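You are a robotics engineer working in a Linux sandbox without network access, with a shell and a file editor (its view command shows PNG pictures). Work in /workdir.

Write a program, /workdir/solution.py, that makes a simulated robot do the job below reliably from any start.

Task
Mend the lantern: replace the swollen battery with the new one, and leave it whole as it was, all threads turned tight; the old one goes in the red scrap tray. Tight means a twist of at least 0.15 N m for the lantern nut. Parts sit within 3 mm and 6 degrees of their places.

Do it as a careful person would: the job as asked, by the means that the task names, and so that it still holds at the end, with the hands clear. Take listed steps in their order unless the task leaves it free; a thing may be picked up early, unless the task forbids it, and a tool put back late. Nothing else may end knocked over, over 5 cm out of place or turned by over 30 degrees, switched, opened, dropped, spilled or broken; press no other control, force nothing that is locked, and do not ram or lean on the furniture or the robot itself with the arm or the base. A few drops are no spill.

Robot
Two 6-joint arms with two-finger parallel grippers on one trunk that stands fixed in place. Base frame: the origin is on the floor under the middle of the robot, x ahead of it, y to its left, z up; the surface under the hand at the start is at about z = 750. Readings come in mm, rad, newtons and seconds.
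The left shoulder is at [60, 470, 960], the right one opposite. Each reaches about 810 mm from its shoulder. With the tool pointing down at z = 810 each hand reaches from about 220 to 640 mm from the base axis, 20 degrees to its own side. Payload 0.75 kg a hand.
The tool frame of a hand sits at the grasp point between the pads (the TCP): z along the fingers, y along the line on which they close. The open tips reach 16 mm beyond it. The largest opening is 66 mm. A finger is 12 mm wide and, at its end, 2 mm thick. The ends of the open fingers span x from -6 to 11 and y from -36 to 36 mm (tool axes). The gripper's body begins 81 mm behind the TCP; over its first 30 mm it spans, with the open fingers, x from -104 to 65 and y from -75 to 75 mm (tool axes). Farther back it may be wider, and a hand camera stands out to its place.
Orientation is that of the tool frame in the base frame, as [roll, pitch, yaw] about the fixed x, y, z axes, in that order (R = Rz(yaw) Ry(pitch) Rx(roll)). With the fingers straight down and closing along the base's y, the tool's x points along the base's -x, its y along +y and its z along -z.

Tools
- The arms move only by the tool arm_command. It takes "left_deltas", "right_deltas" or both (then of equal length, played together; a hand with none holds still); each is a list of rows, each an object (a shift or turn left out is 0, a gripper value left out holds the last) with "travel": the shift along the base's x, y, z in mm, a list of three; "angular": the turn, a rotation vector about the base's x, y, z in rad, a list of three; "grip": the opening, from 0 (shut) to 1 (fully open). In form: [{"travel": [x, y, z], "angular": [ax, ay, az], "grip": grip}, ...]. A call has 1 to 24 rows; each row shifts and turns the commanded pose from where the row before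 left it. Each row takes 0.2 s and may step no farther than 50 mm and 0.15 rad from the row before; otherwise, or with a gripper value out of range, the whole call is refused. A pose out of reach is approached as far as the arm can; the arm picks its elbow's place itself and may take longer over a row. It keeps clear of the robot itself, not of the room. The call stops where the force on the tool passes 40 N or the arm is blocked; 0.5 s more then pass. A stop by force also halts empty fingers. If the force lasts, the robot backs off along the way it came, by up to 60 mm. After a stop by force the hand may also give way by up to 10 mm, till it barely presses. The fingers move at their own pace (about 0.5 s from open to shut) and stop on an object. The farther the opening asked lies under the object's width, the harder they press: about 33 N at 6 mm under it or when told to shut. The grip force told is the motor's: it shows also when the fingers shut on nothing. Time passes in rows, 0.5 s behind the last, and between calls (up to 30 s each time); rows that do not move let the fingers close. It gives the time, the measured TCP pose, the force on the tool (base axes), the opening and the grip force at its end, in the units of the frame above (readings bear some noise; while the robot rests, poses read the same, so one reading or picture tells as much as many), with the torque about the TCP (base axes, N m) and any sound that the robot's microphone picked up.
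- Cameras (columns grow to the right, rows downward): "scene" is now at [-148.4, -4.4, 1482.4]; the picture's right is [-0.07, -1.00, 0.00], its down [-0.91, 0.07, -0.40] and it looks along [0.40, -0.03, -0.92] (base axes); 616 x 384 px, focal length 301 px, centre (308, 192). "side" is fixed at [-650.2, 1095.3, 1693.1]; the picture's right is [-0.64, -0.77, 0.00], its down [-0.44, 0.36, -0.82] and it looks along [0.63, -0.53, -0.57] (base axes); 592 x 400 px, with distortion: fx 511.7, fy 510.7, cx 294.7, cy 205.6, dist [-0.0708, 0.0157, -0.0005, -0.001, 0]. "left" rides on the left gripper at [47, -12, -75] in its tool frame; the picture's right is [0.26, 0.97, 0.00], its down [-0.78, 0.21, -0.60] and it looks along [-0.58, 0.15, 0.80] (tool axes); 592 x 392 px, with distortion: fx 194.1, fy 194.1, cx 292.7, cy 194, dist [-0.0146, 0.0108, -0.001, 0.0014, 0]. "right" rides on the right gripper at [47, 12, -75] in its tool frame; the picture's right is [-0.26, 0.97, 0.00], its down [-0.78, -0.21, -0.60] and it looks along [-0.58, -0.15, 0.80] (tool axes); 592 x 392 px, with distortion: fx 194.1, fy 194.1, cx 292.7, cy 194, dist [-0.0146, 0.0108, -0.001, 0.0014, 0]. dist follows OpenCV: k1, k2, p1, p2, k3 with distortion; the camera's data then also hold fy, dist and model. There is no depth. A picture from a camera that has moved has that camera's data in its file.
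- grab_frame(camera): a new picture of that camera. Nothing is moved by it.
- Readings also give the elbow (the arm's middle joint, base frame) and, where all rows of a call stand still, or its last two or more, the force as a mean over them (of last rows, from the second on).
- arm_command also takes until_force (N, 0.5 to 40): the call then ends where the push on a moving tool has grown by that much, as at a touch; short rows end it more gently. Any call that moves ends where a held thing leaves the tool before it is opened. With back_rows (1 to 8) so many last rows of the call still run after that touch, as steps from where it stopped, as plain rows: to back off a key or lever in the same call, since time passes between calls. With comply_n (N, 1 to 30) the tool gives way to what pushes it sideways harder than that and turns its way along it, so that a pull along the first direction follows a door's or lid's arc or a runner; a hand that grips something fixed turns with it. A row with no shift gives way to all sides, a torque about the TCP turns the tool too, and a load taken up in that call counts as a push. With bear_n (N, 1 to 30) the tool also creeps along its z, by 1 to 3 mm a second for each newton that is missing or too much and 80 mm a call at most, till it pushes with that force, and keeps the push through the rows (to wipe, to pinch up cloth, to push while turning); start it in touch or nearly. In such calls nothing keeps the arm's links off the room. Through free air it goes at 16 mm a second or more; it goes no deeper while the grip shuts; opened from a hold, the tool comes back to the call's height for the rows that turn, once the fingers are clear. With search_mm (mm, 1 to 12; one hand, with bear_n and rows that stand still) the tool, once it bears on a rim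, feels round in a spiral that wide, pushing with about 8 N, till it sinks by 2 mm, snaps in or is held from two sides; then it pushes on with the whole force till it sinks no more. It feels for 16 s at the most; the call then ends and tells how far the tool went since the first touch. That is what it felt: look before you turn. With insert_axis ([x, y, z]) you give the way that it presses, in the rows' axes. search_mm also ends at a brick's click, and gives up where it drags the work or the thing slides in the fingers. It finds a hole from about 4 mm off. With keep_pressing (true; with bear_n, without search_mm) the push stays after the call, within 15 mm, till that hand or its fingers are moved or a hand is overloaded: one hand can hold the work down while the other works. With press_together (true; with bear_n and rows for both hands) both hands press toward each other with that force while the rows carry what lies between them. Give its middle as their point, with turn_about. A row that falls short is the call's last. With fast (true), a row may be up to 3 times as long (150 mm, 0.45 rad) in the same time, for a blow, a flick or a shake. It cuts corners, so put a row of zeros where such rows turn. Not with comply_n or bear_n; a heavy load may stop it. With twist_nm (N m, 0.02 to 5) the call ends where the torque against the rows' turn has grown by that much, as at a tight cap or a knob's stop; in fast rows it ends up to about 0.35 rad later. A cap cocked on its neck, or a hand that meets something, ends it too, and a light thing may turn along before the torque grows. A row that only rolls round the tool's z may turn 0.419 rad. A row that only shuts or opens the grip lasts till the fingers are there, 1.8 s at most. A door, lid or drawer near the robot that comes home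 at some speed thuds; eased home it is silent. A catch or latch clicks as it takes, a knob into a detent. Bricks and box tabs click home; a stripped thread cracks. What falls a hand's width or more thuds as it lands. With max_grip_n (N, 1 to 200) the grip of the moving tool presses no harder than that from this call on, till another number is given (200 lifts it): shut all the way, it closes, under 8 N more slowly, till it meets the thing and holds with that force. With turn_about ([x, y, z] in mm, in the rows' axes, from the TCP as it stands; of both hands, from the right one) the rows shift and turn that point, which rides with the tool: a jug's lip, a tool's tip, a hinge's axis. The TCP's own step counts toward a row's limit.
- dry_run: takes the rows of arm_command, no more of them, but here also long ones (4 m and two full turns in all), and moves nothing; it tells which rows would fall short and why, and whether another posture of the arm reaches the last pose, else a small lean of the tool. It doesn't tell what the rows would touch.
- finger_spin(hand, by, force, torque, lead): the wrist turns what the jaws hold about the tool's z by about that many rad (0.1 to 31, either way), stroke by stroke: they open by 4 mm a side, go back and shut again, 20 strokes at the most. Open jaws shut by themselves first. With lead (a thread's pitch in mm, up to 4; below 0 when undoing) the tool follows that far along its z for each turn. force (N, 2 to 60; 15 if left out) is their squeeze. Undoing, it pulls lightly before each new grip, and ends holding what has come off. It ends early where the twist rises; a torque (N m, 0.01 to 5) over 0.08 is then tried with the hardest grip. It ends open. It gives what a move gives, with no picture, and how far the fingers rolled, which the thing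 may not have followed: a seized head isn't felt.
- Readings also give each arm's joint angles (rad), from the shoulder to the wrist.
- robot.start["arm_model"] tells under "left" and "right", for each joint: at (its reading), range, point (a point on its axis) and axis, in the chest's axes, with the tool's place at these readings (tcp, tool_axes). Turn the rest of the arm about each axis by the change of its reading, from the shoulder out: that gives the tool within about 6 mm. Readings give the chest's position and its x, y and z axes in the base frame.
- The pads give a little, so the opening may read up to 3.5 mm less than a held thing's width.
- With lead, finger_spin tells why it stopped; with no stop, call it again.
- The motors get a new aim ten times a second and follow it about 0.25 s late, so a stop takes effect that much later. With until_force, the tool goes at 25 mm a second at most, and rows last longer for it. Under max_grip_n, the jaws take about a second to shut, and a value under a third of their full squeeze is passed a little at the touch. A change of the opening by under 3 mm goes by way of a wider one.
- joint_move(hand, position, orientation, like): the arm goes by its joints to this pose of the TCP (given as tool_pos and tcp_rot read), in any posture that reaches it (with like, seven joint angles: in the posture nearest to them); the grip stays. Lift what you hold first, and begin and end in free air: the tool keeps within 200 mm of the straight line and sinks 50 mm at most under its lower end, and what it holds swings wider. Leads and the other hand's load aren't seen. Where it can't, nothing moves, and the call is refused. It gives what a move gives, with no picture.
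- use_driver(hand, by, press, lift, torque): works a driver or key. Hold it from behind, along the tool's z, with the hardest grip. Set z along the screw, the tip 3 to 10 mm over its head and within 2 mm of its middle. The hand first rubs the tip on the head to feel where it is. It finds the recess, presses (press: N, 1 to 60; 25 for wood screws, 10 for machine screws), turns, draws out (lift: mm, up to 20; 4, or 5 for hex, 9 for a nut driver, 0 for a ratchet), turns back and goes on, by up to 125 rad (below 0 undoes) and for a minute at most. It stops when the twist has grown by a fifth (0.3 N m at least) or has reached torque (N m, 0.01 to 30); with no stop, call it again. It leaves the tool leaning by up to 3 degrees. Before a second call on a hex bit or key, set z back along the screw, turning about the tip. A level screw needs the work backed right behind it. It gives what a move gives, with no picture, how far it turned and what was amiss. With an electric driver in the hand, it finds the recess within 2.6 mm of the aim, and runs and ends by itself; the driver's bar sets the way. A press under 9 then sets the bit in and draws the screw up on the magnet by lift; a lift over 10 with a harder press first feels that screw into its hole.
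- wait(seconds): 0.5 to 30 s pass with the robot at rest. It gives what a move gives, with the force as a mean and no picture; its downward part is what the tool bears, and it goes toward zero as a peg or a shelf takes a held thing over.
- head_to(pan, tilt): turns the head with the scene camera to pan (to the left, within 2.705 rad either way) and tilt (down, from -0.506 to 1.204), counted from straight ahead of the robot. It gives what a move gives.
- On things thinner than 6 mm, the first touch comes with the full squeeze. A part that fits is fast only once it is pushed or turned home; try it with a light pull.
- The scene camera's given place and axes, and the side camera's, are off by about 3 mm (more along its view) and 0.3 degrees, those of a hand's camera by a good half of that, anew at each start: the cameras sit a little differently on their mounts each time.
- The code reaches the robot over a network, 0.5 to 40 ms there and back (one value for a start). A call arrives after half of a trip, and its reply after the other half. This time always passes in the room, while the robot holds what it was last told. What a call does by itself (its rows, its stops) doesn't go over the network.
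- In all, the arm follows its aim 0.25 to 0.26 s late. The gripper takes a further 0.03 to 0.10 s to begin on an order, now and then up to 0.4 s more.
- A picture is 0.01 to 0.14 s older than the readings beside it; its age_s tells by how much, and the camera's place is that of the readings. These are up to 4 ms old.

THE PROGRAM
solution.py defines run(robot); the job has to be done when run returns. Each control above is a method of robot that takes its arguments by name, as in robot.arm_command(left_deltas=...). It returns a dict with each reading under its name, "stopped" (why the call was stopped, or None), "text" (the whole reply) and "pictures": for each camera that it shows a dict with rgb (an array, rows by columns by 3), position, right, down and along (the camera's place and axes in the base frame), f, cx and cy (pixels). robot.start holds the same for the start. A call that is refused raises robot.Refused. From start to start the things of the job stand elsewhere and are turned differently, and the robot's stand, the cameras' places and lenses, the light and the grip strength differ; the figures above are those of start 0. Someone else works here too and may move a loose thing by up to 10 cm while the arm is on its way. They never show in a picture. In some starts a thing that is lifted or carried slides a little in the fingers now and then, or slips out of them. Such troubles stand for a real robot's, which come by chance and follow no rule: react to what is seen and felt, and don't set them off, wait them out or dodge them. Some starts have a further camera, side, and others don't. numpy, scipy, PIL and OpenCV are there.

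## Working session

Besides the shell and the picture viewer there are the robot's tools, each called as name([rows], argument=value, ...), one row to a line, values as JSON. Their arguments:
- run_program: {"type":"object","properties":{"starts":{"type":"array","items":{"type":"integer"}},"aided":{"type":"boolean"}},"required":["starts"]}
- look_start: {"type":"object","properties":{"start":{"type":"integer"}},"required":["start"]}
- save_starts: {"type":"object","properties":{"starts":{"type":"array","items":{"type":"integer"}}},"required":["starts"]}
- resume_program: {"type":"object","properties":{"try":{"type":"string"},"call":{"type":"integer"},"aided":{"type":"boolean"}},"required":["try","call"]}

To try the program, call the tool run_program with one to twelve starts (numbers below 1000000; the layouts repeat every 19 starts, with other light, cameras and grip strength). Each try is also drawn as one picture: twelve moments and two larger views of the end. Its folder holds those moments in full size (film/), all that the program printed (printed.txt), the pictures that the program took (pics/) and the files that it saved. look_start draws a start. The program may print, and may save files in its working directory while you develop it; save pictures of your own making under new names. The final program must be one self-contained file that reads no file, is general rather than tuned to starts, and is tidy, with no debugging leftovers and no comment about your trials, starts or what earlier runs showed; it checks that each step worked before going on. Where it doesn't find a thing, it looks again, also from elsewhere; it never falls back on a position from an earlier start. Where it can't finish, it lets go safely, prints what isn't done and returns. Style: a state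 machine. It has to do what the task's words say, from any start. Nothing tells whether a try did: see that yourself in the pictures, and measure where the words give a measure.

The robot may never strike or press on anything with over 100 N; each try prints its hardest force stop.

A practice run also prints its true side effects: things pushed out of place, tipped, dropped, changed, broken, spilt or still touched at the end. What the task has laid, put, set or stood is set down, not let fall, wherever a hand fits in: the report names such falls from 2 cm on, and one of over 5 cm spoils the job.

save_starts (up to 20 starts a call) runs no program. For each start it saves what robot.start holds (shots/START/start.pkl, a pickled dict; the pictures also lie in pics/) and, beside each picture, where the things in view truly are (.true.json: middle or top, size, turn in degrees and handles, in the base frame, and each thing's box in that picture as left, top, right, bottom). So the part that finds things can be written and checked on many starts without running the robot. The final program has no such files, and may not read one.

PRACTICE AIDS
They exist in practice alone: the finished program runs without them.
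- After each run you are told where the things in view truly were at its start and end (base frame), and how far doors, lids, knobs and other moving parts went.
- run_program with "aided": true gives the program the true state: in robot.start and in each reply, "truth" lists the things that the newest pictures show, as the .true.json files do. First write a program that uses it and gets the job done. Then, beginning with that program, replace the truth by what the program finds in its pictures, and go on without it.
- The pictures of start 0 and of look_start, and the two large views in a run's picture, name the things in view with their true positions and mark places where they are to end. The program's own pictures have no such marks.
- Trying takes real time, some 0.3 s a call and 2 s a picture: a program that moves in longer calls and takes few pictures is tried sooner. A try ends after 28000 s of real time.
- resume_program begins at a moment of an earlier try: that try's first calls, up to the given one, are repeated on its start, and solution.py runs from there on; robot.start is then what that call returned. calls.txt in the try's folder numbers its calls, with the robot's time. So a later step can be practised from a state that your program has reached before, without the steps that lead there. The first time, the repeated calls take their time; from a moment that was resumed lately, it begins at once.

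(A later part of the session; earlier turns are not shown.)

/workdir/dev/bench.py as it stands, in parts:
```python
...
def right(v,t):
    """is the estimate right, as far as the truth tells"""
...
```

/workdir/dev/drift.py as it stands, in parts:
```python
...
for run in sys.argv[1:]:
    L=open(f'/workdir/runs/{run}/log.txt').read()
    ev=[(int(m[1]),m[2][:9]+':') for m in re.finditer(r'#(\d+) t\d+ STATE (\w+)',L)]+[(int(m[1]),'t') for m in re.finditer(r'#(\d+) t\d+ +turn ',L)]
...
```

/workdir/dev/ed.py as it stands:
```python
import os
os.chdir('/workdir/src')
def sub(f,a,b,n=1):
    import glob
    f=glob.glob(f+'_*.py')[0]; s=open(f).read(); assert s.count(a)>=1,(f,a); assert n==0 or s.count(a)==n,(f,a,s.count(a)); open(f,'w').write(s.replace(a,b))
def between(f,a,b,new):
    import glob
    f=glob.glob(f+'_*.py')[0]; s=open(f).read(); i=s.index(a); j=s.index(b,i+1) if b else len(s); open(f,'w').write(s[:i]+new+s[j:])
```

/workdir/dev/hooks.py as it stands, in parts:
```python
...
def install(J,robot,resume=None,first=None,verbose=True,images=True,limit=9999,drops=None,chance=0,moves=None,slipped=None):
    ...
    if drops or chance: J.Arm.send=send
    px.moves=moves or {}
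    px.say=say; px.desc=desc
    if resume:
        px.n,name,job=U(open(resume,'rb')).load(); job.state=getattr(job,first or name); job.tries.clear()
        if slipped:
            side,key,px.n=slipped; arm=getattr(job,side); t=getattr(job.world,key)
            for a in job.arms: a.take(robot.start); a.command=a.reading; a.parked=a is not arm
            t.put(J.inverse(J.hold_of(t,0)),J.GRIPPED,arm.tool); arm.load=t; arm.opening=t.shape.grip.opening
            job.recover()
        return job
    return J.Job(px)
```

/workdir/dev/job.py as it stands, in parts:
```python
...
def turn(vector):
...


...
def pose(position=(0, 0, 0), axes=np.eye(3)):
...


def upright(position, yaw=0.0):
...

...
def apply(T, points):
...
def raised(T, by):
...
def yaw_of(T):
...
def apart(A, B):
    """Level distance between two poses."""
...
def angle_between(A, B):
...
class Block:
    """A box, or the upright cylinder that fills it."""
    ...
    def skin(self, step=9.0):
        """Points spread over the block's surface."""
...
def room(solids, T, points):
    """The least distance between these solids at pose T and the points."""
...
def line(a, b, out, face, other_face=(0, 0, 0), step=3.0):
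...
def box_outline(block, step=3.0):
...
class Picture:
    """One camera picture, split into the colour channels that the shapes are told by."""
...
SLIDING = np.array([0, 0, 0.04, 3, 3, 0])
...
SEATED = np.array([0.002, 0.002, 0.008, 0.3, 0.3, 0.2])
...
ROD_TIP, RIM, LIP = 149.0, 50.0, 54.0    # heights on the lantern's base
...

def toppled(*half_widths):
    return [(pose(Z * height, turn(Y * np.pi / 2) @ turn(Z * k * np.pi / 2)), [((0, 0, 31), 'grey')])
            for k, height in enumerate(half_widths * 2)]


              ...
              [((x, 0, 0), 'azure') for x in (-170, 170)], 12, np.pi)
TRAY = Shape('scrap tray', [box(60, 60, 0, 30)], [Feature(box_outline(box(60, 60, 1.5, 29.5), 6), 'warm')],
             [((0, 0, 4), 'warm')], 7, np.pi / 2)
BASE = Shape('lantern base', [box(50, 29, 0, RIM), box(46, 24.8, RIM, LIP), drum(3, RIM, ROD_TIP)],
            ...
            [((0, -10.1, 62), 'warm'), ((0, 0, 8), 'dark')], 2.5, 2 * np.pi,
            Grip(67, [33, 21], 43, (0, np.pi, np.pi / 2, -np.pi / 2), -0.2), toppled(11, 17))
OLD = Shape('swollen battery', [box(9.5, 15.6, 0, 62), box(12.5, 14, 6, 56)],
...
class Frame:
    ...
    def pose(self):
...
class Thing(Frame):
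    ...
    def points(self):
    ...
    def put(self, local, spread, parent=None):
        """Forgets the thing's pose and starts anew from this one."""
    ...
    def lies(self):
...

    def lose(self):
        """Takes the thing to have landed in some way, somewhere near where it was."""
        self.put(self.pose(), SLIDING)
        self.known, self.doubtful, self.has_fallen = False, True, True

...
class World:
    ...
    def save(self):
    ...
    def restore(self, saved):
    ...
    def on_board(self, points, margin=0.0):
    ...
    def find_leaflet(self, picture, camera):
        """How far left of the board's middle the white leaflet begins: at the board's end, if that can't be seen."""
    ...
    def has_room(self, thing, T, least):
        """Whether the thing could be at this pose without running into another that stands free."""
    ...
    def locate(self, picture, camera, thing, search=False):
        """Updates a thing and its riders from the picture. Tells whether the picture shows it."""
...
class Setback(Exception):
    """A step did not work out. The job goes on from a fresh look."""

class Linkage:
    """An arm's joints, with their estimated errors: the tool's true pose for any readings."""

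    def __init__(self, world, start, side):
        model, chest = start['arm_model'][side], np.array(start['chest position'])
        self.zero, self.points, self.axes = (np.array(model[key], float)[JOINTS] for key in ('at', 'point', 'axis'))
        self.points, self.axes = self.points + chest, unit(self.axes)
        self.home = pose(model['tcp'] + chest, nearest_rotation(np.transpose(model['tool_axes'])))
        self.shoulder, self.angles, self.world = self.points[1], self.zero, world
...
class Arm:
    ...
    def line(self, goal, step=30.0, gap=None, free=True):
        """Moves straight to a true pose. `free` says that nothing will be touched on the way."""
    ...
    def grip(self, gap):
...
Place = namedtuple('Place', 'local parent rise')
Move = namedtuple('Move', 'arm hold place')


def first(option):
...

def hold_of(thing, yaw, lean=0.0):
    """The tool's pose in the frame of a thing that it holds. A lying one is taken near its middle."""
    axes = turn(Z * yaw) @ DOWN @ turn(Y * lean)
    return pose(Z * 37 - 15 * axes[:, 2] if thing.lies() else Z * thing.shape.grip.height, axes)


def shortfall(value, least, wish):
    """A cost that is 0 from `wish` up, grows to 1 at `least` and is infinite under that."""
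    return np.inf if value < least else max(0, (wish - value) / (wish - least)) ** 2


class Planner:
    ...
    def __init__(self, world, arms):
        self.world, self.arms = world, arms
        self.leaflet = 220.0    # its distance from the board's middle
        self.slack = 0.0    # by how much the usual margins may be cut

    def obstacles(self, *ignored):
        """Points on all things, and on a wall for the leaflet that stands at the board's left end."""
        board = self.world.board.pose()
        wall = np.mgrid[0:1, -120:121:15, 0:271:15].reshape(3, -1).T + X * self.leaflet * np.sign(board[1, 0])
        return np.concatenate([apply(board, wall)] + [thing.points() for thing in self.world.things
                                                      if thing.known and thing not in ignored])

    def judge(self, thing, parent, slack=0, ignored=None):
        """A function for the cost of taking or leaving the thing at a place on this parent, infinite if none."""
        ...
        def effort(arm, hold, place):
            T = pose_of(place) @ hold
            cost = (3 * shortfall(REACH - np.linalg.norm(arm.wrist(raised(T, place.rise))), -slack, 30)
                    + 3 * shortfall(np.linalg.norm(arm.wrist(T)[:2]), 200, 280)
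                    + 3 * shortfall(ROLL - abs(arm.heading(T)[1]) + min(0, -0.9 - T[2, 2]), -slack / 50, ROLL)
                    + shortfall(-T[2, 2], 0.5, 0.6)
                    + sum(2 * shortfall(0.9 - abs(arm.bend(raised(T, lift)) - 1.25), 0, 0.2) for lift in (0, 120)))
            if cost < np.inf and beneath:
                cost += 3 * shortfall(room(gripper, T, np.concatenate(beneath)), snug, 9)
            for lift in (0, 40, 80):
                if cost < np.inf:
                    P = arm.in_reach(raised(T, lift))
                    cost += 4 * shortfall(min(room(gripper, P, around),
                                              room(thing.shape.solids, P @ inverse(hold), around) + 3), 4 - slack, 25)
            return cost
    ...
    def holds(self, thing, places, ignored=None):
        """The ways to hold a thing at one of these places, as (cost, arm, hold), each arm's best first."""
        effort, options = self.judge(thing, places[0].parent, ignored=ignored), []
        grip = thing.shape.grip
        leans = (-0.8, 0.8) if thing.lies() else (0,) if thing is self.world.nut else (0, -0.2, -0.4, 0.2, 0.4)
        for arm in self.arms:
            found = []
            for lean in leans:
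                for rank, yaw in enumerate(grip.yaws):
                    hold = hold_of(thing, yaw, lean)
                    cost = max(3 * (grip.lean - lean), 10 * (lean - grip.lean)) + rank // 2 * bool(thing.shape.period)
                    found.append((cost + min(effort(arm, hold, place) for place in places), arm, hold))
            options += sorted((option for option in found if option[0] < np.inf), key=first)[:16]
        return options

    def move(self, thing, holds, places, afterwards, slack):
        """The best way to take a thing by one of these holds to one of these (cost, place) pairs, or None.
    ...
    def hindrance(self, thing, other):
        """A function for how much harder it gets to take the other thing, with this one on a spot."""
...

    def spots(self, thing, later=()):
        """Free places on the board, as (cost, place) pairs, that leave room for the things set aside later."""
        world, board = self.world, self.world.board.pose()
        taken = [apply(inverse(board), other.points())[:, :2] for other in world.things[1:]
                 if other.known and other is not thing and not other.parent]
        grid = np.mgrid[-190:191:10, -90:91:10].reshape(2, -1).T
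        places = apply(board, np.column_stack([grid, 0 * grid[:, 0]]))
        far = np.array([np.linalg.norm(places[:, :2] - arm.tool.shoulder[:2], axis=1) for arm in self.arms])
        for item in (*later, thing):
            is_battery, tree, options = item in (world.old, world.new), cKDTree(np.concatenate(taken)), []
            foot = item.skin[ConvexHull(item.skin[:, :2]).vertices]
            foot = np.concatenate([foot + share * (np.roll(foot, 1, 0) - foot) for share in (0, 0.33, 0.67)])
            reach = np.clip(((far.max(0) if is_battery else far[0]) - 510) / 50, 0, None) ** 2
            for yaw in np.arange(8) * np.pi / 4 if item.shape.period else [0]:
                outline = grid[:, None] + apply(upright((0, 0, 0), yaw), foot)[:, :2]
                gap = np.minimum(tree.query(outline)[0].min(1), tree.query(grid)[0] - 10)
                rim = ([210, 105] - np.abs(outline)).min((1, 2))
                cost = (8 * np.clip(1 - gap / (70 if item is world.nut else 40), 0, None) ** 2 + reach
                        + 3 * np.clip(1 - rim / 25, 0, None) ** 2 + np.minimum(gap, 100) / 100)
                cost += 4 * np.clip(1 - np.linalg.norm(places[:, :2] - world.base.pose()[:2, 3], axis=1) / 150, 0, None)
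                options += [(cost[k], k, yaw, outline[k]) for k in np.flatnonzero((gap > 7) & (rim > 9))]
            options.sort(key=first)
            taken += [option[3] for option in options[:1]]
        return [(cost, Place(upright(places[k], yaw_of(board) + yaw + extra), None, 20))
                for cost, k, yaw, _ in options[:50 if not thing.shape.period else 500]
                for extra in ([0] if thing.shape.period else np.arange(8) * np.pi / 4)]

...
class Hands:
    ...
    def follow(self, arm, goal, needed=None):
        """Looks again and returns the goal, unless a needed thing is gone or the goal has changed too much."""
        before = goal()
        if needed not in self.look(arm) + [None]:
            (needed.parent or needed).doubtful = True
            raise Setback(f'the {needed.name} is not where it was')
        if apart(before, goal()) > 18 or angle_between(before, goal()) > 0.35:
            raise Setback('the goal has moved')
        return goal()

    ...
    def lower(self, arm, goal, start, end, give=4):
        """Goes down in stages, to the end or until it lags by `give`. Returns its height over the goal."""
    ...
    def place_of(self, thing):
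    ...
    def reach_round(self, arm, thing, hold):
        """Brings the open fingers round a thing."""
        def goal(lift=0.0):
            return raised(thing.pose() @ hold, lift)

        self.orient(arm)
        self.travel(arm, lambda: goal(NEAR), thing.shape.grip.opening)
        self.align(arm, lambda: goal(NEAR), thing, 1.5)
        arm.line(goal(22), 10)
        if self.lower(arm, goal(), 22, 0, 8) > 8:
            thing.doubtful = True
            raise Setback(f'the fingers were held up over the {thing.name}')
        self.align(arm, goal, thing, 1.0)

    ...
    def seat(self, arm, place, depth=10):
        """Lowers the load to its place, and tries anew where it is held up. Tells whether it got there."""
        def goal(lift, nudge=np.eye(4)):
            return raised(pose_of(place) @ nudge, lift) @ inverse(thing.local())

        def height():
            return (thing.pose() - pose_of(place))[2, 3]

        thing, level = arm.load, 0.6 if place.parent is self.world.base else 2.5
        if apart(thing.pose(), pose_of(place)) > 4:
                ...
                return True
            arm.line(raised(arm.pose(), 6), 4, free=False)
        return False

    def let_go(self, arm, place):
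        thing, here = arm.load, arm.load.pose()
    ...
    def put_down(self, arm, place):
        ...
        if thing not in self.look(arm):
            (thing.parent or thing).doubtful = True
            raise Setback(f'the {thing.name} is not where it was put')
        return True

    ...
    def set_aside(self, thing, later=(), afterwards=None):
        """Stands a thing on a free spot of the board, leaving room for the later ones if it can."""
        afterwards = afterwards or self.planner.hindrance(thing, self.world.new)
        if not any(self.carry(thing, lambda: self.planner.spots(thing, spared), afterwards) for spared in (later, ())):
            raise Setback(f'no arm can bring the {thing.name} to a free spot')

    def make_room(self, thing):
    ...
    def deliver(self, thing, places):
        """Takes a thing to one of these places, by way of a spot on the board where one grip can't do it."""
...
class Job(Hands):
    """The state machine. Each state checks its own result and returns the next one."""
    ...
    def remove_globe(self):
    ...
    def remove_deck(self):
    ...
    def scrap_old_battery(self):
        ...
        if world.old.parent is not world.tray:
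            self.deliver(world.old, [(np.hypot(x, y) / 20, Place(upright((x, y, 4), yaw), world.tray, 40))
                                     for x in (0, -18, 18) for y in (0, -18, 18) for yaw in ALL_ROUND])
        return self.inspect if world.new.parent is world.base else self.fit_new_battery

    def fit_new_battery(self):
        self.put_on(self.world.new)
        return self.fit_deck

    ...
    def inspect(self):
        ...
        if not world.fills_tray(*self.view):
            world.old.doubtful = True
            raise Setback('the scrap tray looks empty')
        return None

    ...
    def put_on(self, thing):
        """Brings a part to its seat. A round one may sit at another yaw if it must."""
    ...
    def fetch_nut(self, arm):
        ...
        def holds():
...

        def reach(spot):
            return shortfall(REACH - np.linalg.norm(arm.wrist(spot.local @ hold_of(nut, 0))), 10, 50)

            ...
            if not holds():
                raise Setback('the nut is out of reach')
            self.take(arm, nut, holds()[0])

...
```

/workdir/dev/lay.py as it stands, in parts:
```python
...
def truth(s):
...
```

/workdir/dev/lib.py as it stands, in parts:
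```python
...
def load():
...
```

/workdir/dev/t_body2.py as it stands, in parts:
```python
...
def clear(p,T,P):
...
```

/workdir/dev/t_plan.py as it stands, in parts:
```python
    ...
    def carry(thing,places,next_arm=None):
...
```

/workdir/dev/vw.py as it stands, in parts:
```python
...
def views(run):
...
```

```bash
cd /workdir; ls runs | sed 's/_start/ /' | awk '{a[$1]=a[$1]" "$2} END{for(k in a) print k":"a[k]}' | sort | tail -16; cat dev/events.py | head -30; grep -H "SETBACK\|RETRIEVED\|thud" runs/01[5-9]*/log.txt runs/02[0-2]*/log.txt 2>/dev/null | sed 's/runs\///; s/\/log.txt//' | cut -c1-170 | awk -F: '{c[$1]++; if(c[$1]<=3) print}' | head -70
```

```text
011: 1 12 14 3 5 6 8 9
012: 12
013: 12
014: 12
015: 1
016: 1 10 11 12 14 2 3 7
017: 13 15 16 17 18 20 22 33
018: 16
019: 17
020: 17
021: 17
022: 101 102
023: 38 40 42 45 49 53
024: 40
025: 40
026: 40
"""jumps of things that no hand was near"""
import sys
from vw import *
np.set_printoptions(linewidth=200,suppress=True,precision=0)
for run in sys.argv[1:]:
    last={}; tools=[]; print(run)
    for v in views(run):
        if v['tool'] is not None: tools.append((v['n'],v['tool'][:3,3]))
        for n,t in v['truth'].items():
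            c=t.get('centre',t.get('top'))
            if c is None: continue
            c=np.array(c)
            if n in last and np.linalg.norm(c-last[n][1])>6:
                near=min([np.linalg.norm(p-q) for k,p in tools if k>=last[n][0] for q in (c,last[n][1])],default=999)
                if near>62 and not (n in('lantern base','lantern deck','lantern globe','swollen battery','new battery') and np.linalg.norm(c-last[n][1])<20 and near<170): print('  ',last[n][0],'->',v['n'],n,last[n][1],c-last[n][1],'near',round(near),'tilt',t.get('tilt'))
            last[n]=(v['n'],c)
016_start1:#392 t522 SETBACK start_nut Setback('the lantern base has moved')
016_start12:#188 t244 SETBACK scrap_old_battery Setback('no arm can bring the swollen battery to a free spot')
016_start12:#196 t256 SETBACK scrap_old_battery Setback('no arm can bring the swollen battery to a free spot')
016_start14:#240 t317 SETBACK scrap_old_battery Setback('the swollen battery has left the fingers')
016_start2:#18 t30 SETBACK unscrew_nut Setback('the lantern nut is not where it was')
016_start2:#32 t53 SETBACK unscrew_nut Setback('the new battery has moved')
016_start2:#518 t686 SETBACK tighten_nut Setback('the turn failed: the nut has left the fingers')
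016_start3:#16 t26 SETBACK unscrew_nut Setback('the scrap tray has moved')
016_start3:#332 t398 SETBACK fit_new_battery Setback('no arm can bring the new battery to a free spot')
016_start3:#340 t408 SETBACK fit_new_battery Setback('no arm can bring the new battery to a free spot')
017_start13:#163 t220 SETBACK remove_deck Setback('the lantern deck has left the fingers')
017_start13:#174 t235 SETBACK find_old_battery Setback('the old battery is not to be seen')
017_start13:#221 t316 SETBACK recover Setback('not found: lantern base')
017_start15:#256 t339 SETBACK scrap_old_battery Setback('the lantern globe has moved')
017_start16:#276 t363 SETBACK fit_new_battery Setback('the lantern base has moved')
017_start16:#432 t545 SETBACK fit_globe Setback('the fingers were held up over the lantern globe')
017_start16:#434 t546 SETBACK recover Refused('1.0015151515151515 is not a number from 0 to 1')
017_start17:#301 t395 SETBACK fit_new_battery Setback('the left arm was stopped: stopped in row 9 (left hand): the held thing left the tool; the commanded pose is now the
017_start17:#348 t478 SETBACK recover Setback('not found: new battery')
017_start17:#379 t530 SETBACK fit_new_battery Setback('the new battery has moved')
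017_start20:#245 t351 SETBACK scrap_old_battery Setback('the swollen battery is not where it was')
017_start20:#263 t376 SETBACK scrap_old_battery Setback('the swollen battery is not where it was')
017_start20:#284 t405 SETBACK scrap_old_battery Setback('the swollen battery is not well in hand')
017_start22:#208 t263 SETBACK remove_deck Setback('the lantern deck slid in the fingers')
017_start22:#266 t333 SETBACK scrap_old_battery Setback('the left arm was stopped: stopped in row 8 (left hand): the held thing left the tool; the commanded pose is now t
019_start17:#296 t389 SETBACK fit_new_battery TypeError('install.<locals>.<lambda>() takes 7 positional arguments but 8 were given')
```

```bash
cd /workdir/dev; python events.py 017_start17 017_start22 017_start20 017_start13 016_start14 2>&1 | cut -c1-160 | head -30; cat t_plan.py | head -70
```

```text
017_start17
017_start22
017_start20
017_start13
016_start14
from lib import *
J=load(); from job import *
import time
from lay import truth
np.set_printoptions(linewidth=200,suppress=True,precision=0)
ims=[]
for s in map(int,sys.argv[1:] or range(19)):
    class Rb: start=pickle.load(open(f'/workdir/shots/{s}/start.pkl','rb'))
    T=truth(s); j=Job(Rb); w=j.world; P=j.planner
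    h=j.head; p=Picture(Rb.start['pictures']['scene']); h.anchor=p.given
    for t in (w.board,w.tray): w.locate(p,h,t,True)
    for t,n in ((w.base,'lantern nut'),(w.new,'new battery')): t.put(upright((*T[n]['centre'][:2],756),np.radians(T[n]['yaw'])),SLIDING)
    j.right.parked=True; P.leaflet=w.find_leaflet(p,h)
    im=np.full((300,460,3),255,np.uint8); ims.append(im)
    def draw(t,c=(255,0,0)):
        pts=t.points() if t is not w.board else apply(t.pose(),[[210,105,0],[210,-105,0],[-210,-105,0],[-210,105,0]])
        q=apply(inverse(pose(w.board.pose()[:3,3])),pts); cv2.polylines(im,[cv2.convexHull(np.c_[230-q[:,1],150-q[:,0]].astype(np.int32))],True,c,1)
    for t in (w.board,w.base,w.new): draw(t,(0,0,0))
    cv2.putText(im,str(s),(5,20),0,.6,(0,0,0))
    out=[f"wall {P.leaflet:.0f}"]; t0=time.time()
    def carry(thing,places,next_arm=None):
        m=places() and P.move(thing,P.holds(thing,[j.place_of(thing)]),places(),next_arm,0)
        if not m: return False
        thing.put(m.place.local,SEATED,m.place.parent); out.append(f"{thing.name.split()[-1][:3] if 'batt' not in thing.name else thing.name[:3]}:{m.arm.side[0]}{np.arcsin(m.hold[2,0]):.1f}{'n' if abs(m.hold[0,1])>.9 and 'batt' in thing.name else ''}"+(f"{pose_of(m.place)[:2,3]}" if not m.place.parent else '>'))
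        if not m.place.parent: draw(thing)
        for a in j.arms: a.parked=a is not m.arm
        return True
    j.carry=carry
    try:
        a,lo,hi=j.wrench(); out.append(f'sweep {hi-lo:.1f}')
        j.set_aside(w.nut,(w.old,w.deck,w.globe)); j.remove_globe(); j.remove_deck()
        j.seats[w.old]=j.seats[w.new]=Place(upright((-27,0,5)),w.base,LIP+3); w.old.put(upright((-27,0,5)),SEATED,w.base)
        j.scrap_old_battery(); j.fit_new_battery(); j.fit_deck(); j.fit_globe()
    except Setback as e: out.append('FAIL '+str(e))
    print(s,*out,f'{time.time()-t0:.0f}s',flush=True)
from tools import sheet; sheet(ims,4,'/workdir/v/a.png',s=.8)
```

```bash
cd /workdir/dev; python - <<'E'
from vw import *
np.set_printoptions(linewidth=200,suppress=True,precision=0)
for run,name,a,b in (('017_start17','new battery',280,400),('017_start22','swollen battery',250,330),('017_start20','swollen battery',225,300),('016_start14','swollen battery',225,270),('017_start13','lantern deck',150,200)):
    last=None; o=[]
    for v in views(run):
        t=v['truth'].get(name)
        if a<=v['n']<=b and t and (t['centre'],t['tilt'])!=last: last=(t['centre'],t['tilt']); o.append(f"{v['n']}:{np.array(t['centre'])}t{t['tilt']}")
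    print(run,name,*o[:12])
E
OMP_NUM_THREADS=1 python t_plan.py > /tmp/plan_before.txt; cut -c1-200 /tmp/plan_before.txt
```

```text
017_start17 new battery 281:[368.  23. 788.]t0 300:[369.  21. 809.]t0 309:[324.  28. 769.]t91
017_start22 swollen battery 250:[490. 196. 793.]t0 291:[490. 197. 846.]t0 294:[373.  -4. 951.]t1 296:[371.  -3. 807.]t1 302:[372.  -2. 788.]t0 306:[371.  -2. 788.]t0 330:[370.  -4. 803.]t1
017_start20 swollen battery 226:[254. -39. 788.]t0 284:[254. -38. 805.]t1 289:[ 292. -430. 1065.]t14 291:[ 367. -303. 1067.]t1 293:[ 366. -304.  825.]t0
016_start14 swollen battery 225:[381. -21. 788.]t0 248:[378. -23. 788.]t0 266:[379. -20. 808.]t1 269:[ 452. -250.  841.]t1
017_start13 lantern deck 152:[314.  81. 845.]t0 171:[314.  82. 845.]t0
0 wall 273 sweep 5.3 nut:l0.0[393. 198.] glo:l0.0[373.  98.] dec:l-0.4[372. 298.] swo:l0.4> new:l-0.2> dec:l-0.4> glo:l0.0> 4s
1 wall 221 sweep 5.3 nut:l0.0[263. -82.] glo:l-0.2[380. -25.] dec:l-0.4[346. 193.] swo:l-0.2[260. -22.] swo:r-0.2> new:l-0.2> dec:l-0.4> glo:l-0.2> 20s
2 wall 229 sweep 5.3 nut:l0.0[342. -19.] glo:l0.0[363. 303.] dec:l-0.4[277. 248.] swo:l-0.2[271. -13.] swo:r-0.2> new:l-0.2> dec:l-0.4> glo:l0.0> 8s
3 wall 273 sweep 5.3 nut:l0.0[399.  76.] glo:l-0.2[418. 186.] dec:l-0.4[439. -44.] swo:l-0.2[379.   6.] swo:r-0.2> new:l-0.2> dec:l-0.4> glo:l-0.2> 6s
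4 wall 301 sweep 5.3 nut:l0.0[282. 207.] glo:l0.0[425. 101.] dec:l-0.2[392. 190.] swo:l-0.2[299. -53.] swo:r-0.2> new:r-0.2[299. -53.] new:l-0.2> dec:l-0.2> glo:l0.0> 6s
5 wall 271 sweep 5.3 nut:l0.0[239. -61.] glo:l0.0[387. 241.] dec:l-0.4[342. -17.] swo:l-0.2[243.   9.] swo:r-0.2> new:l-0.2> dec:l-0.4> glo:l0.0> 6s
6 wall 227 sweep 5.3 nut:l0.0[306. 183.] glo:l0.0[406. 182.] dec:r-0.4[354. -88.] swo:l-0.2[435.   2.] swo:r-0.2> new:l-0.2> dec:r-0.4> glo:l0.0> 6s
7 wall 271 sweep 5.3 nut:l0.0[482.  81.] glo:l0.0[463. 161.] dec:l-0.4[414. 272.] swo:l-0.2[351.  -7.] swo:r-0.2> new:l-0.2> dec:l-0.4> glo:l0.0> 7s
8 wall 263 sweep 3.8 nut:l0.0[407.  60.] glo:l0.0[272. 175.] dec:l-0.4[306.  76.] swo:l0.0[279.  -5.] swo:r-0.2> new:r-0.2[270. -25.] new:l0.0> dec:l-0.4> glo:l0.0> 6s
9 wall 219 sweep 5.3 nut:l0.0[509.  90.] glo:l-0.2[459.  90.] dec:r-0.4[448. -60.] swo:l-0.2[358. -49.] swo:r-0.2> new:r-0.2[348. -49.] new:l-0.2> dec:r-0.4> glo:l-0.2> 21s
10 wall 229 sweep 5.3 nut:l0.0[294. 173.] glo:l-0.2[275. 113.] dec:l-0.4[373. 185.] swo:r0.0> new:r-0.2[269. -57.] new:l-0.2> dec:l-0.4> glo:l-0.2> 7s
11 wall 249 sweep 5.3 nut:l0.0[442. 257.] glo:l0.0[343. 249.] dec:l-0.4[325.  78.] swo:l-0.2[312. -23.] swo:r-0.2> new:l-0.2> dec:l-0.4> glo:l0.0> 5s
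12 wall 231 sweep 5.3 nut:l0.0[441. 272.] glo:l-0.2[418. 203.] dec:l-0.4[413.  73.] swo:l-0.2[400. -17.] swo:r-0.2> new:l0.0> dec:l-0.4> glo:l-0.2> 4s
13 wall 223 sweep 5.3 nut:l0.0[371. 222.] glo:l0.0[381. 162.] dec:l-0.4[291. 233.] swo:l-0.2[251. -57.] swo:r-0.2> new:l0.0> dec:l-0.4> glo:l0.0> 10s
14 wall 235 sweep 5.3 nut:l0.0[500. 192.] glo:l-0.2[440. 195.] dec:l-0.4[400. -54.] swo:l-0.2[384.  37.] swo:r-0.4> new:r-0.4[384.  37.] new:l-0.2> dec:l-0.4> glo:l-0.2> 9s
15 wall 275 sweep 5.3 nut:l0.0[419. 261.] glo:l0.0[429. 191.] dec:l-0.4[339. 270.] swo:l-0.2[401.   0.] swo:r-0.2> new:l-0.2> dec:l-0.4> glo:l0.0> 6s
16 wall 239 sweep 5.3 nut:l0.0[255. -91.] glo:l0.0[385.   0.] dec:l0.0[344. 150.] swo:l-0.2[255. -31.] swo:r-0.2> new:r-0.2[255. -31.] new:l0.0> dec:l0.0> glo:l0.0> 19s
17 wall 219 sweep 5.3 nut:l0.0[277. 107.] glo:l0.0[416. 338.] dec:l-0.4[417. 128.] swo:l-0.2[287.  27.] swo:r-0.2> new:l-0.2> dec:l-0.4> glo:l0.0> 12s
18 wall 231 sweep 5.3 nut:l0.0[395. 230.] glo:l0.0[379.  50.] dec:l-0.4[294. 298.] swo:l-0.2[270. -13.] swo:r-0.2> new:l0.0> dec:l-0.4> glo:l0.0> 6s
```

```bash
cd /workdir; cp -r src src_v5; cd dev; python - <<'E'
from ed import *
sub('c',"""    return [(pose(Z * height, turn(Y * np.pi / 2) @ turn(Z * k * np.pi / 2)), [((0, 0, 31), 'grey')])""",
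"""    return [(pose((-31, 0, height), turn(Y * np.pi / 2) @ turn(Z * k * np.pi / 2)), [((0, 0, 31), 'grey')])""")
sub('c',"Grip(67, [33, 21], 43,","Grip(67, [33, 22], 43,")
sub('d',"""    def lose(self):""","""    def rest(self):
        \"\"\"Of its poses over the ground, standing or toppled, the one that is most like its present one.\"\"\"
        rests = [np.eye(4)] + [rest for rest, _ in self.shape.falls]
        return max(rests, key=lambda rest: rest[2, :3] @ self.pose()[2, :3])

    def lose(self):""")
sub('f',"""Move = namedtuple('Move', 'arm hold place')
""","""Move = namedtuple('Move', 'arm hold place')
TRUNK = np.mgrid[104:165:20, -450:601:12, 837:838].reshape(3, -1).T    # the robot keeps its hands out of this edge
""")
sub('f',"""        self.slack = 0.0    # by how much the usual margins may be cut
""","""        self.slack = 0.0    # by how much the usual margins may be cut
        self.failures = []    # the arms and tool poses with which a grip or a fit has failed
""")
sub('f',"""        \"\"\"Points on all things, and on a wall for the leaflet that stands at the board's left end.\"\"\"""",
"""        \"\"\"Points on all things, on the trunk and on a wall for the leaflet that stands at the board's left end.\"\"\"""")
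sub('f',"""        return np.concatenate([apply(board, wall)] + [thing.points() for thing in self.world.things
                                                      if thing.known and thing not in ignored])""",
"""        return np.concatenate([TRUNK, apply(board, wall)] + [thing.points() for thing in self.world.things
                                                             if thing.known and thing not in ignored])""")
sub('f',"""                    + shortfall(-T[2, 2], 0.5, 0.6)
""","""                    + shortfall(-T[2, 2], 0.5, 0.6)
                    + 4 * sum(by is arm and apart(T, P) < 15 and angle_between(T, P) < 0.15 for by, P in self.failures)
""")
sub('f',"""        leans = (-0.8, 0.8) if thing.lies() else (0,) if thing is self.world.nut else (0, -0.2, -0.4, 0.2, 0.4)
""","""        leans = (0,) if thing is self.world.nut else (0, -0.2, -0.4, 0.2, 0.4)
""")
sub('f',"""            for lean in leans:
                for rank, yaw in enumerate(grip.yaws):
                    hold = hold_of(thing, yaw, lean)
                    cost = max(3 * (grip.lean - lean), 10 * (lean - grip.lean)) + rank // 2 * bool(thing.shape.period)
                    found.append((cost + min(effort(arm, hold, place) for place in places), arm, hold))
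""","""            for lean in (0.8, np.pi / 2, -np.pi / 2) if thing.lies() else leans:
                for rank, yaw in enumerate(grip.yaws):
                    hold, off = hold_of(thing, yaw, lean), (lean - grip.lean) * (not thing.lies())
                    cost = max(-3 * off, 10 * off) + rank // 2 * bool(thing.shape.period)
                    found.append((cost + min(effort(arm, hold, place) for place in places), arm, hold))
""")
sub('f',"""    def spots(self, thing, later=()):
        \"\"\"Free places on the board, as (cost, place) pairs, that leave room for the things set aside later.\"\"\"""",
"""    def spots(self, thing, rest=np.eye(4), later=()):
        \"\"\"Free places on the board, as (cost, place) pairs, that leave room for the things set aside later.\"\"\"""")
sub('f',"""            foot = item.skin[ConvexHull(item.skin[:, :2]).vertices]
""","""            foot = apply(rest, item.skin) if item is thing else item.skin
            foot = foot[ConvexHull(foot[:, :2]).vertices]
""")
sub('f',"Place(upright(places[k], yaw_of(board) + yaw + extra), None, 20))","Place(upright(places[k], yaw_of(board) + yaw + extra) @ rest, None, 20))")
sub('g',"""        if self.lower(arm, goal(), 22, 0, 8) > 8:
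            thing.doubtful = True
            raise Setback(f'the fingers were held up over the {thing.name}')
""","""        if self.lower(arm, goal(), 22, 0, 8) > 8:
            self.planner.failures.append((arm, goal()))
            raise Doubt(thing, f'the fingers were held up over the {thing.name}')
""")
sub('g',"""            thing.doubtful = True
            raise Setback(f'the fingers closed to {arm.gap} mm on the {thing.name}')
""","""            self.planner.failures.append((arm, arm.pose()))
            raise Doubt(thing, f'the fingers closed to {arm.gap} mm on the {thing.name}')
""")
sub('g',"""            (needed.parent or needed).doubtful = True
            raise Setback(f'the {needed.name} is not where it was')
""","""            raise Doubt(needed.parent or needed, f'the {needed.name} is not where it was')
""")
sub('g',"""            (thing.parent or thing).doubtful = True
            raise Setback(f'the {thing.name} is not where it was put')
""","""            raise Doubt(thing.parent or thing, f'the {thing.name} is not where it was put')
""")
sub('g',"""            arm.line(raised(arm.pose(), 6), 4, free=False)
        return False
""","""            arm.line(raised(arm.pose(), 6), 4, free=False)
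        self.planner.failures.append((arm, goal(0)))
        return False
""")
sub('g',"""        \"\"\"Stands a thing on a free spot of the board, leaving room for the later ones if it can.\"\"\"
        afterwards = afterwards or self.planner.hindrance(thing, self.world.new)
        if not any(self.carry(thing, lambda: self.planner.spots(thing, spared), afterwards) for spared in (later, ())):
            raise Setback(f'no arm can bring the {thing.name} to a free spot')
""","""        \"\"\"Puts a thing on a free spot of the board, leaving room for the later ones if it can.\"\"\"
        afterwards = afterwards or self.planner.hindrance(thing, self.world.new)
        for spared in (later, ()):
            if self.carry(thing, lambda: self.planner.spots(thing, thing.rest(), spared), afterwards):
                return
        raise Doubt(thing.parent or thing, f'no arm can bring the {thing.name} to a free spot')
""")
sub('e',"""class Linkage:""","""class Doubt(Setback):
    \"\"\"A setback after which a thing has to be found anew, unless a hand holds it.\"\"\"

    def __init__(self, thing, message):
        super().__init__(message)
        thing.doubtful = True


class Linkage:""")
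sub('g',"""        raise Doubt(thing.parent or thing, f'no arm can bring the {thing.name} to a free spot')
""","""        message = f'no arm can bring the {thing.name} to a free spot'
        raise Setback(message) if thing.parent else Doubt(thing, message)
""")
sub('e',"has to be found anew, unless a hand holds it.","has to be found anew.")
sub('h',"""            world.old.doubtful = True
            raise Setback('the scrap tray looks empty')
""","""            raise Doubt(world.old, 'the scrap tray looks empty')
""")
sub('h',"""            self.deliver(world.old, [(np.hypot(x, y) / 20, Place(upright((x, y, 4), yaw), world.tray, 40))
                                     for x in (0, -18, 18) for y in (0, -18, 18) for yaw in ALL_ROUND])
""","""            rest = world.old.rest()
            self.deliver(world.old, [(np.hypot(x, y) / 20, Place(upright((x, y, 4), yaw) @ rest, world.tray, 40))
                                     for x in (0, -18, 18) for y in (0, -18, 18) for yaw in ALL_ROUND])
""")
sub('h',"""        self.put_on(self.world.new)
        return self.fit_deck""","""        new = self.world.new
        if new.lies():
            self.deliver(new, self.planner.spots(new))
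        self.put_on(new)
        return self.fit_deck""")
sub('h',"""                raise Setback('the nut is out of reach')""","""                raise Doubt(nut, 'the nut is out of reach')""")
E
OMP_NUM_THREADS=1 python t_plan.py > /tmp/plan_after.txt; diff /tmp/plan_before.txt /tmp/plan_after.txt | grep '^>' | cut -c1-200
```

```text
> 1 wall 221 sweep 5.3 nut:l0.0[263. -82.] glo:l-0.2[380. -25.] dec:l-0.4[346. 193.] swo:l-0.2[260. -22.] swo:r-0.2> new:l-0.2> dec:l-0.4> glo:l-0.2> 19s
> 5 wall 271 sweep 5.3 nut:l0.0[383.   1.] glo:l0.0[250. -52.] dec:l-0.4[316.  45.] swo:l-0.2[246.  49.] swo:r-0.2> new:l-0.2> dec:l-0.4> glo:l0.0> 8s
> 9 wall 219 sweep 5.3 nut:l0.0[509.  90.] glo:l-0.2[459.  90.] dec:r-0.4[448. -60.] swo:l-0.2[358. -49.] swo:r-0.2> new:r-0.2[348. -49.] new:l-0.2> dec:r-0.4> glo:l-0.2> 20s
> 13 wall 223 sweep 5.3 nut:l0.0[371. 222.] glo:l0.0[381. 162.] dec:l-0.4[291. 233.] swo:l-0.2[241. -47.] swo:r-0.2> new:l0.0> dec:l-0.4> glo:l0.0> 11s
> 14 wall 235 sweep 5.3 nut:l0.0[500. 192.] glo:l-0.2[440. 195.] dec:l-0.4[400. -54.] swo:l-0.2[384.  37.] swo:r-0.4> new:r-0.4[384.  37.] new:l-0.2> dec:l-0.4> glo:l-0.2> 8s
> 16 wall 239 sweep 5.3 nut:l0.0[255. -91.] glo:l0.0[385.   0.] dec:l0.0[344. 150.] swo:l0.0[255. -31.] swo:r-0.2> new:r-0.2[255. -31.] new:l0.0> dec:l0.0> glo:l0.0> 19s
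> 18 wall 231 sweep 5.3 nut:l0.0[395. 230.] glo:l0.0[379.  50.] dec:l-0.4[294. 298.] swo:l-0.2[270. -13.] swo:r-0.2> new:l0.0> dec:l-0.4> glo:l0.0> 5s
```

```bash
cd /workdir/dev; cat > t_plan2.py <<'E'
from lib import *
J=load(); from job import *
import time
from lay import truth
np.set_printoptions(linewidth=200,suppress=True,precision=0)
which=sys.argv[1]
for s in map(int,sys.argv[2:] or range(19)):
    rng=np.random.default_rng(s)
    class Rb: start=pickle.load(open(f'/workdir/shots/{s}/start.pkl','rb'))
    T=truth(s); j=Job(Rb); w=j.world; P=j.planner
    h=j.head; p=Picture(Rb.start['pictures']['scene']); h.anchor=p.given
    for t in (w.board,w.tray): w.locate(p,h,t,True)
    for t,n in ((w.base,'lantern nut'),(w.new,'new battery')): t.put(upright((*T[n]['centre'][:2],756),np.radians(T[n]['yaw'])),SLIDING)
    j.right.parked=True; P.leaflet=w.find_leaflet(p,h); out=[]
    def carry(thing,places,next_arm=None):
        o=places(); m=o and P.move(thing,P.holds(thing,[j.place_of(thing)]),o,next_arm,0)
        if not m: return False
        thing.put(m.place.local,SEATED,m.place.parent); out.append(f"{thing.name.split()[-1][:3] if 'batt' not in thing.name else thing.name[:3]}:{m.arm.side[0]}{np.arcsin(m.hold[2,0]):.1f}"+('L' if thing.lies() else '')+('' if not m.place.parent else '>'))
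        for a in j.arms: a.parked=a is not m.arm
        return True
    j.carry=carry
    j.set_aside(w.nut,(w.old,w.deck,w.globe)); j.remove_globe(); j.remove_deck()
    j.seats[w.old]=j.seats[w.new]=Place(upright((-27,0,5)),w.base,LIP+3); w.old.put(upright((0,0,4)),SEATED,w.tray)
    sv=w.save(); t=getattr(w,which); res=[]; t0=time.time()
    for k in range(4):
        w.restore(sv); out.clear(); start=w.new.pose()[:3,3] if which=='new' else w.tray.pose()[:3,3]
        for _ in range(1000):
            a=rng.random(); q=start*a+(1-a)*w.base.pose()[:3,3]+rng.normal(0,25,3); q[2]=756
            G=upright(q,rng.uniform(0,7))@t.shape.falls[rng.choice([0,2,0,2,1,3])][0]
            if w.has_room(t,G,1) and (which=='old' or w.on_board(apply(G,t.skin)).all()) and apply(G,t.skin)[:,0].min()>200 and room(w.tray.shape.solids,w.tray.pose(),apply(G,t.skin))>1: break
        t.put(G,SEATED); gap=min(room(o.shape.solids,o.pose(),t.points()) for o in w.things[1:] if o is not t)
        for slack in (0,2,4):
            P.slack=slack
            try: (j.fit_new_battery if which=='new' else j.scrap_old_battery)(); break
            except Setback as e: out.append('FAIL')
        P.slack=0; t.doubtful=False
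        res.append(f'{q[:2]}g{gap:.0f} '+' '.join(out))
    print(s,' | '.join(res),f'{time.time()-t0:.0f}s',flush=True)
E
export OMP_NUM_THREADS=1; (timeout 560 python t_plan2.py new 0 1 2 3 4 5 6 7 8 9 10 11 > /tmp/a.txt 2>&1 &) ; timeout 560 python t_plan2.py old 0 1 2 3 4 5 6 7 8 9 10 11 > /tmp/b.txt 2>&1; sleep 60; cat /tmp/a.txt /tmp/b.txt
```

```text
0 [273.  90.]g11 glo:l0.0 new:r0.8 new:l-0.2> | [300.  62.]g33 glo:l0.0 new:r0.8 new:l-0.2> | [285.  91.]g11 FAIL FAIL FAIL | [282.  41.]g48 FAIL FAIL FAIL 5s
1 [374.  95.]g21 FAIL FAIL FAIL | [395. 109.]g23 FAIL FAIL FAIL | [329. 126.]g3 FAIL FAIL FAIL | [378. 108.]g14 FAIL FAIL FAIL 4s
2 [368. 216.]g11 new:l1.6L new:r0.8 new:l-0.2> | [364. 209.]g19 FAIL FAIL FAIL | [370. 202.]g7 new:l0.8 new:r-0.2 new:l-0.2> | [393. 157.]g7 FAIL FAIL FAIL 6s
3 [497.  91.]g4 FAIL FAIL FAIL | [515.  91.]g3 FAIL FAIL FAIL | [510.  41.]g25 FAIL FAIL FAIL | [488.  68.]g15 FAIL FAIL new:l1.6L new:l0.8 new:l-0.2> 7s
4 [330. -70.]g37 new:r1.6L new:r0.8 new:l-0.2> | [ 338. -126.]g73 new:r0.8 new:r-0.2 new:l-0.2> | [ 326. -131.]g74 new:r-1.6L new:r0.8 new:r-0.2 new:l-0.2> | [331. -24.]g10 FAIL FAIL FAIL 7s
5 [390. 130.]g19 FAIL FAIL FAIL | [387. 101.]g10 FAIL FAIL FAIL | [381. 149.]g6 new:l0.8 new:l-0.2> | [385. 135.]g17 FAIL FAIL FAIL 6s
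6 [446.   5.]g45 new:r0.8 new:r-0.2 new:l-0.2> | [456.  86.]g56 new:l-1.6L new:l0.8 new:r-0.4 new:l-0.2> | [434. 110.]g15 new:l1.6L new:r0.8 new:r-0.4 new:l-0.2> | [388.  96.]g3 FAIL FAIL FAIL 9s
7 [477. 216.]g4 glo:l0.0 FAIL FAIL FAIL | [485. 231.]g10 glo:l0.0 FAIL FAIL FAIL | [498. 221.]g23 glo:l0.0 FAIL FAIL FAIL | [484. 247.]g6 glo:l0.0 FAIL FAIL FAIL 10s
8 [345. 145.]g18 dec:l-0.4 new:l-1.6L new:r0.8 new:r-0.2 new:l0.0> | [405. 169.]g29 new:l1.6L new:r0.8 new:r-0.2 new:l0.0> | [389. 162.]g37 FAIL FAIL FAIL | [379. 186.]g23 FAIL FAIL FAIL 8s
9 [ 379. -136.]g29 new:r0.8 new:l-0.2> | [366. -29.]g20 FAIL FAIL FAIL | [ 365. -124.]g20 FAIL FAIL FAIL | [371. -70.]g2 FAIL FAIL FAIL 4s
10 [332. -66.]g20 FAIL new:r0.8 new:l-0.2> | [ 320. -100.]g60 new:r1.6L new:r0.8 new:l-0.2> | [ 351. -120.]g80 new:r0.8 new:r-0.4 new:l-0.2> | [304. -87.]g52 FAIL new:r0.8 new:r-0.4 new:l-0.2> 9s
11 [319. 168.]g16 FAIL FAIL FAIL | [314. 161.]g15 FAIL FAIL glo:l0.0 FAIL | [292. 168.]g9 FAIL FAIL FAIL | [364. 188.]g5 glo:l0.0 FAIL FAIL FAIL 5s
0 [337. -27.]g8 FAIL FAIL FAIL | [326.  -6.]g14 glo:l0.0 FAIL FAIL FAIL | [326. -36.]g7 FAIL FAIL FAIL | [292.  95.]g10 FAIL FAIL FAIL 4s
1 [ 359. -117.]g41 glo:l-0.2 FAIL FAIL FAIL | [ 322. -139.]g42 FAIL FAIL FAIL | [313. -91.]g14 glo:r-0.4 FAIL FAIL FAIL | [ 362. -183.]g40 FAIL FAIL FAIL 6s
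2 [370.  50.]g4 FAIL FAIL FAIL | [304.  31.]g23 FAIL FAIL FAIL | [379. -32.]g11 nut:l0.0 FAIL FAIL FAIL | [379. -49.]g6 FAIL FAIL FAIL 4s
3 [430. 138.]g2 FAIL FAIL FAIL | [477. -84.]g5 dec:l-0.4 FAIL FAIL FAIL | [ 504. -132.]g48 FAIL FAIL FAIL | [ 476. -142.]g34 FAIL FAIL FAIL 3s
4 [361. -95.]g7 new:r-0.2 FAIL FAIL FAIL | [294. -72.]g31 new:r-0.2 FAIL FAIL FAIL | [365. -21.]g13 FAIL FAIL FAIL | [333. -87.]g8 new:r-0.2 FAIL FAIL FAIL 5s
5 [ 288. -138.]g1 FAIL FAIL FAIL | [348. -71.]g23 FAIL FAIL FAIL | [317. -49.]g4 FAIL glo:l0.0 FAIL FAIL | [ 343. -108.]g5 FAIL FAIL FAIL 4s
6 [ 447. -168.]g26 FAIL FAIL FAIL | [ 409. -139.]g7 dec:r-0.2 FAIL FAIL FAIL | [ 421. -146.]g4 FAIL FAIL FAIL | [ 409. -186.]g9 FAIL FAIL FAIL 4s
7 [444. -82.]g28 FAIL FAIL FAIL | [400.  17.]g40 FAIL FAIL FAIL | [441. -67.]g65 FAIL FAIL FAIL | [399.  46.]g7 FAIL FAIL FAIL 3s
8 [370. 199.]g4 FAIL FAIL FAIL | [304.   4.]g8 FAIL FAIL FAIL | [330. 168.]g10 glo:l0.0 FAIL FAIL FAIL | [339. 130.]g11 dec:l-0.4 FAIL FAIL FAIL 4s
9 [ 422. -176.]g30 FAIL FAIL FAIL | [ 402. -234.]g19 FAIL FAIL FAIL | [391. -95.]g2 FAIL FAIL FAIL | [ 429. -221.]g15 FAIL FAIL FAIL 3s
10 [ 323. -173.]g11 FAIL new:r-0.2 FAIL FAIL | [308. -78.]g10 FAIL FAIL new:r-0.2 FAIL | [ 299. -155.]g20 new:r-0.2 FAIL FAIL FAIL | [313. -57.]g3 FAIL FAIL FAIL 4s
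11 [402. -59.]g44 FAIL FAIL FAIL | [381. -39.]g42 FAIL FAIL FAIL | [408. -26.]g39 FAIL FAIL FAIL | [397. -62.]g39 FAIL FAIL FAIL 4s
```

```bash
cd /workdir/dev; python - <<'E'
from ed import *
sub('c',"""TRAY = Shape('scrap tray', [box(60, 60, 0, 30)], [Feature(box_outline(box(60, 60, 1.5, 29.5), 6), 'warm')],
             [((0, 0, 4), 'warm')], 7, np.pi / 2)""",
"""TRAY = Shape('scrap tray', [box(60, 60, 0, 4), *walls(60, 30)],
             [Feature(box_outline(box(60, 60, 1.5, 29.5), 6), 'warm')], [((0, 0, 4), 'warm')], 7, np.pi / 2)""")
sub('c',"""def toppled(""","""def walls(half, height):
    return [Block(way * (half - 2) - extent, way * (half - 2) + extent + Z * height)
            for way in (X, Y, -X, -Y) for extent in [half * (X + Y) - (half - 2) * np.abs(way)]]


def toppled(""")
between('f','def hold_of(','def shortfall(','''def holds_of(thing):
    """The tool's poses in the frame of a thing that it holds, as (cost, hold) pairs."""
    grip = thing.shape.grip
    for rank, yaw in enumerate(grip.yaws):
        for lean in (0.8, 1.2, 1.57, 1.95, 2.3) if thing.lies() else (0,) if thing.shape is NUT else (0, 0.2, 0.4):
            for slant in {lean, -lean}:
                axes, cost = turn(Z * yaw) @ DOWN @ turn(Y * slant), rank // 2 * bool(thing.shape.period)
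                if thing.lies():
                    yield from ((abs(z - 34) / 6, pose(Z * z - 15 * axes[:, 2], axes)) for z in (20, 37, 48))
                else:
                    yield cost + max(3 * (grip.lean - slant), 10 * (slant - grip.lean)), pose(Z * grip.height, axes)


''')
between('f','''        effort, options = self.judge(thing, places[0].parent, ignored=ignored), []''','''            options += sorted((option for option in found''','''        effort, options = self.judge(thing, places[0].parent, ignored=ignored), []
        for arm in self.arms:
            found = [(cost + min(effort(arm, hold, place) for place in places), arm, hold)
                     for cost, hold in holds_of(thing)]
''')
sub('f',"""                    + shortfall(-T[2, 2], 0.5, 0.6)
""","""                    + shortfall(-T[2, 2], 0.5, 0.6)
                    + shortfall(apply(T, [(-104, 0, -81), (65, 0, -68)])[:, 2].min() - FLOOR, 15, 40)
""")
sub('h',"spot.local @ hold_of(nut, 0)","spot.local @ pose(Z * NUT.grip.height, DOWN)")
E
sed -i 's/J.inverse(J.hold_of(t,0))/J.inverse(J.pose(J.Z*t.shape.grip.height,J.DOWN))/' hooks.py
sed -i "s/res.append(f'{q\[:2\]}g{gap:.0f} '+' '.join(out))/res.append(f'r{apart(G@pose(Z*31),w.base.pose()):.0f}g{gap:.0f} '+' '.join(out).replace('FAIL FAIL FAIL','XXX').replace('new:','').replace('swo:',''))/" t_plan2.py
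export OMP_NUM_THREADS=1; (timeout 560 python t_plan2.py new 0 1 2 3 4 5 6 7 8 9 10 11 > /tmp/a.txt 2>&1 &) ; timeout 560 python t_plan2.py old 0 1 2 3 4 5 6 7 8 9 10 11 > /tmp/b.txt 2>&1; sleep 5; cat /tmp/a.txt /tmp/b.txt
```

```text
Traceback (most recent call last):
  File "/workdir/dev/t_plan2.py", line 5, in <module>
    np.set_printoptions(linewidth=200,suppress=True,precision=0)
    ^^
NameError: name 'np' is not defined
```

```bash
cd /workdir/dev; grep -n "def load" -A10 lib.py; cat /tmp/a.txt | head -3; echo; cat /tmp/b.txt | head; ps aux | grep t_plan | head -3
```

```text
4:def load():
5-    open('/workdir/dev/job.py','w').write(source()); import job; return job
6-def overlay(J,w,p,cam,rgb,s=2,text=''):
7-    import cv2,numpy as np
8-    im=cv2.resize(np.ascontiguousarray(np.asarray(rgb)[...,:3]),None,fx=s,fy=s,interpolation=cv2.INTER_CUBIC)
9-    for t,f in w.outline(p,cam,[t for t in w.things if t.known]):
10-        rows,Jm,off,found,reach,st=w.measure(p,cam,t,f,0)
11-        uv,_=p.trace(J.moved(J.inverse(cam.pose())@t.pose(),f.edges))
12-        for q,o,fo,k in zip(uv,off,found,st):
13-            c=(255,255,0) if fo and abs(o)<.6+f.blur and k else (255,140,0) if fo and abs(o)<.6+f.blur else (255,0,255)
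14-            cv2.circle(im,tuple(int(v) for v in np.round((q+.5)*s-.5)),1,c,-1)

Traceback (most recent call last):
  File "/workdir/dev/t_plan2.py", line 5, in <module>
    np.set_printoptions(linewidth=200,suppress=True,precision=0)
    ^^
NameError: name 'np' is not defined
agent     7849  0.0  0.0   7696  3264 ?        S    02:20   0:00 timeout 560 python t_plan2.py new 0 1 2 3 4 5 6 7 8 9 10 11
agent     7875  0.0  0.0   4320  2584 ?        S    02:20   0:00 grep t_plan
```

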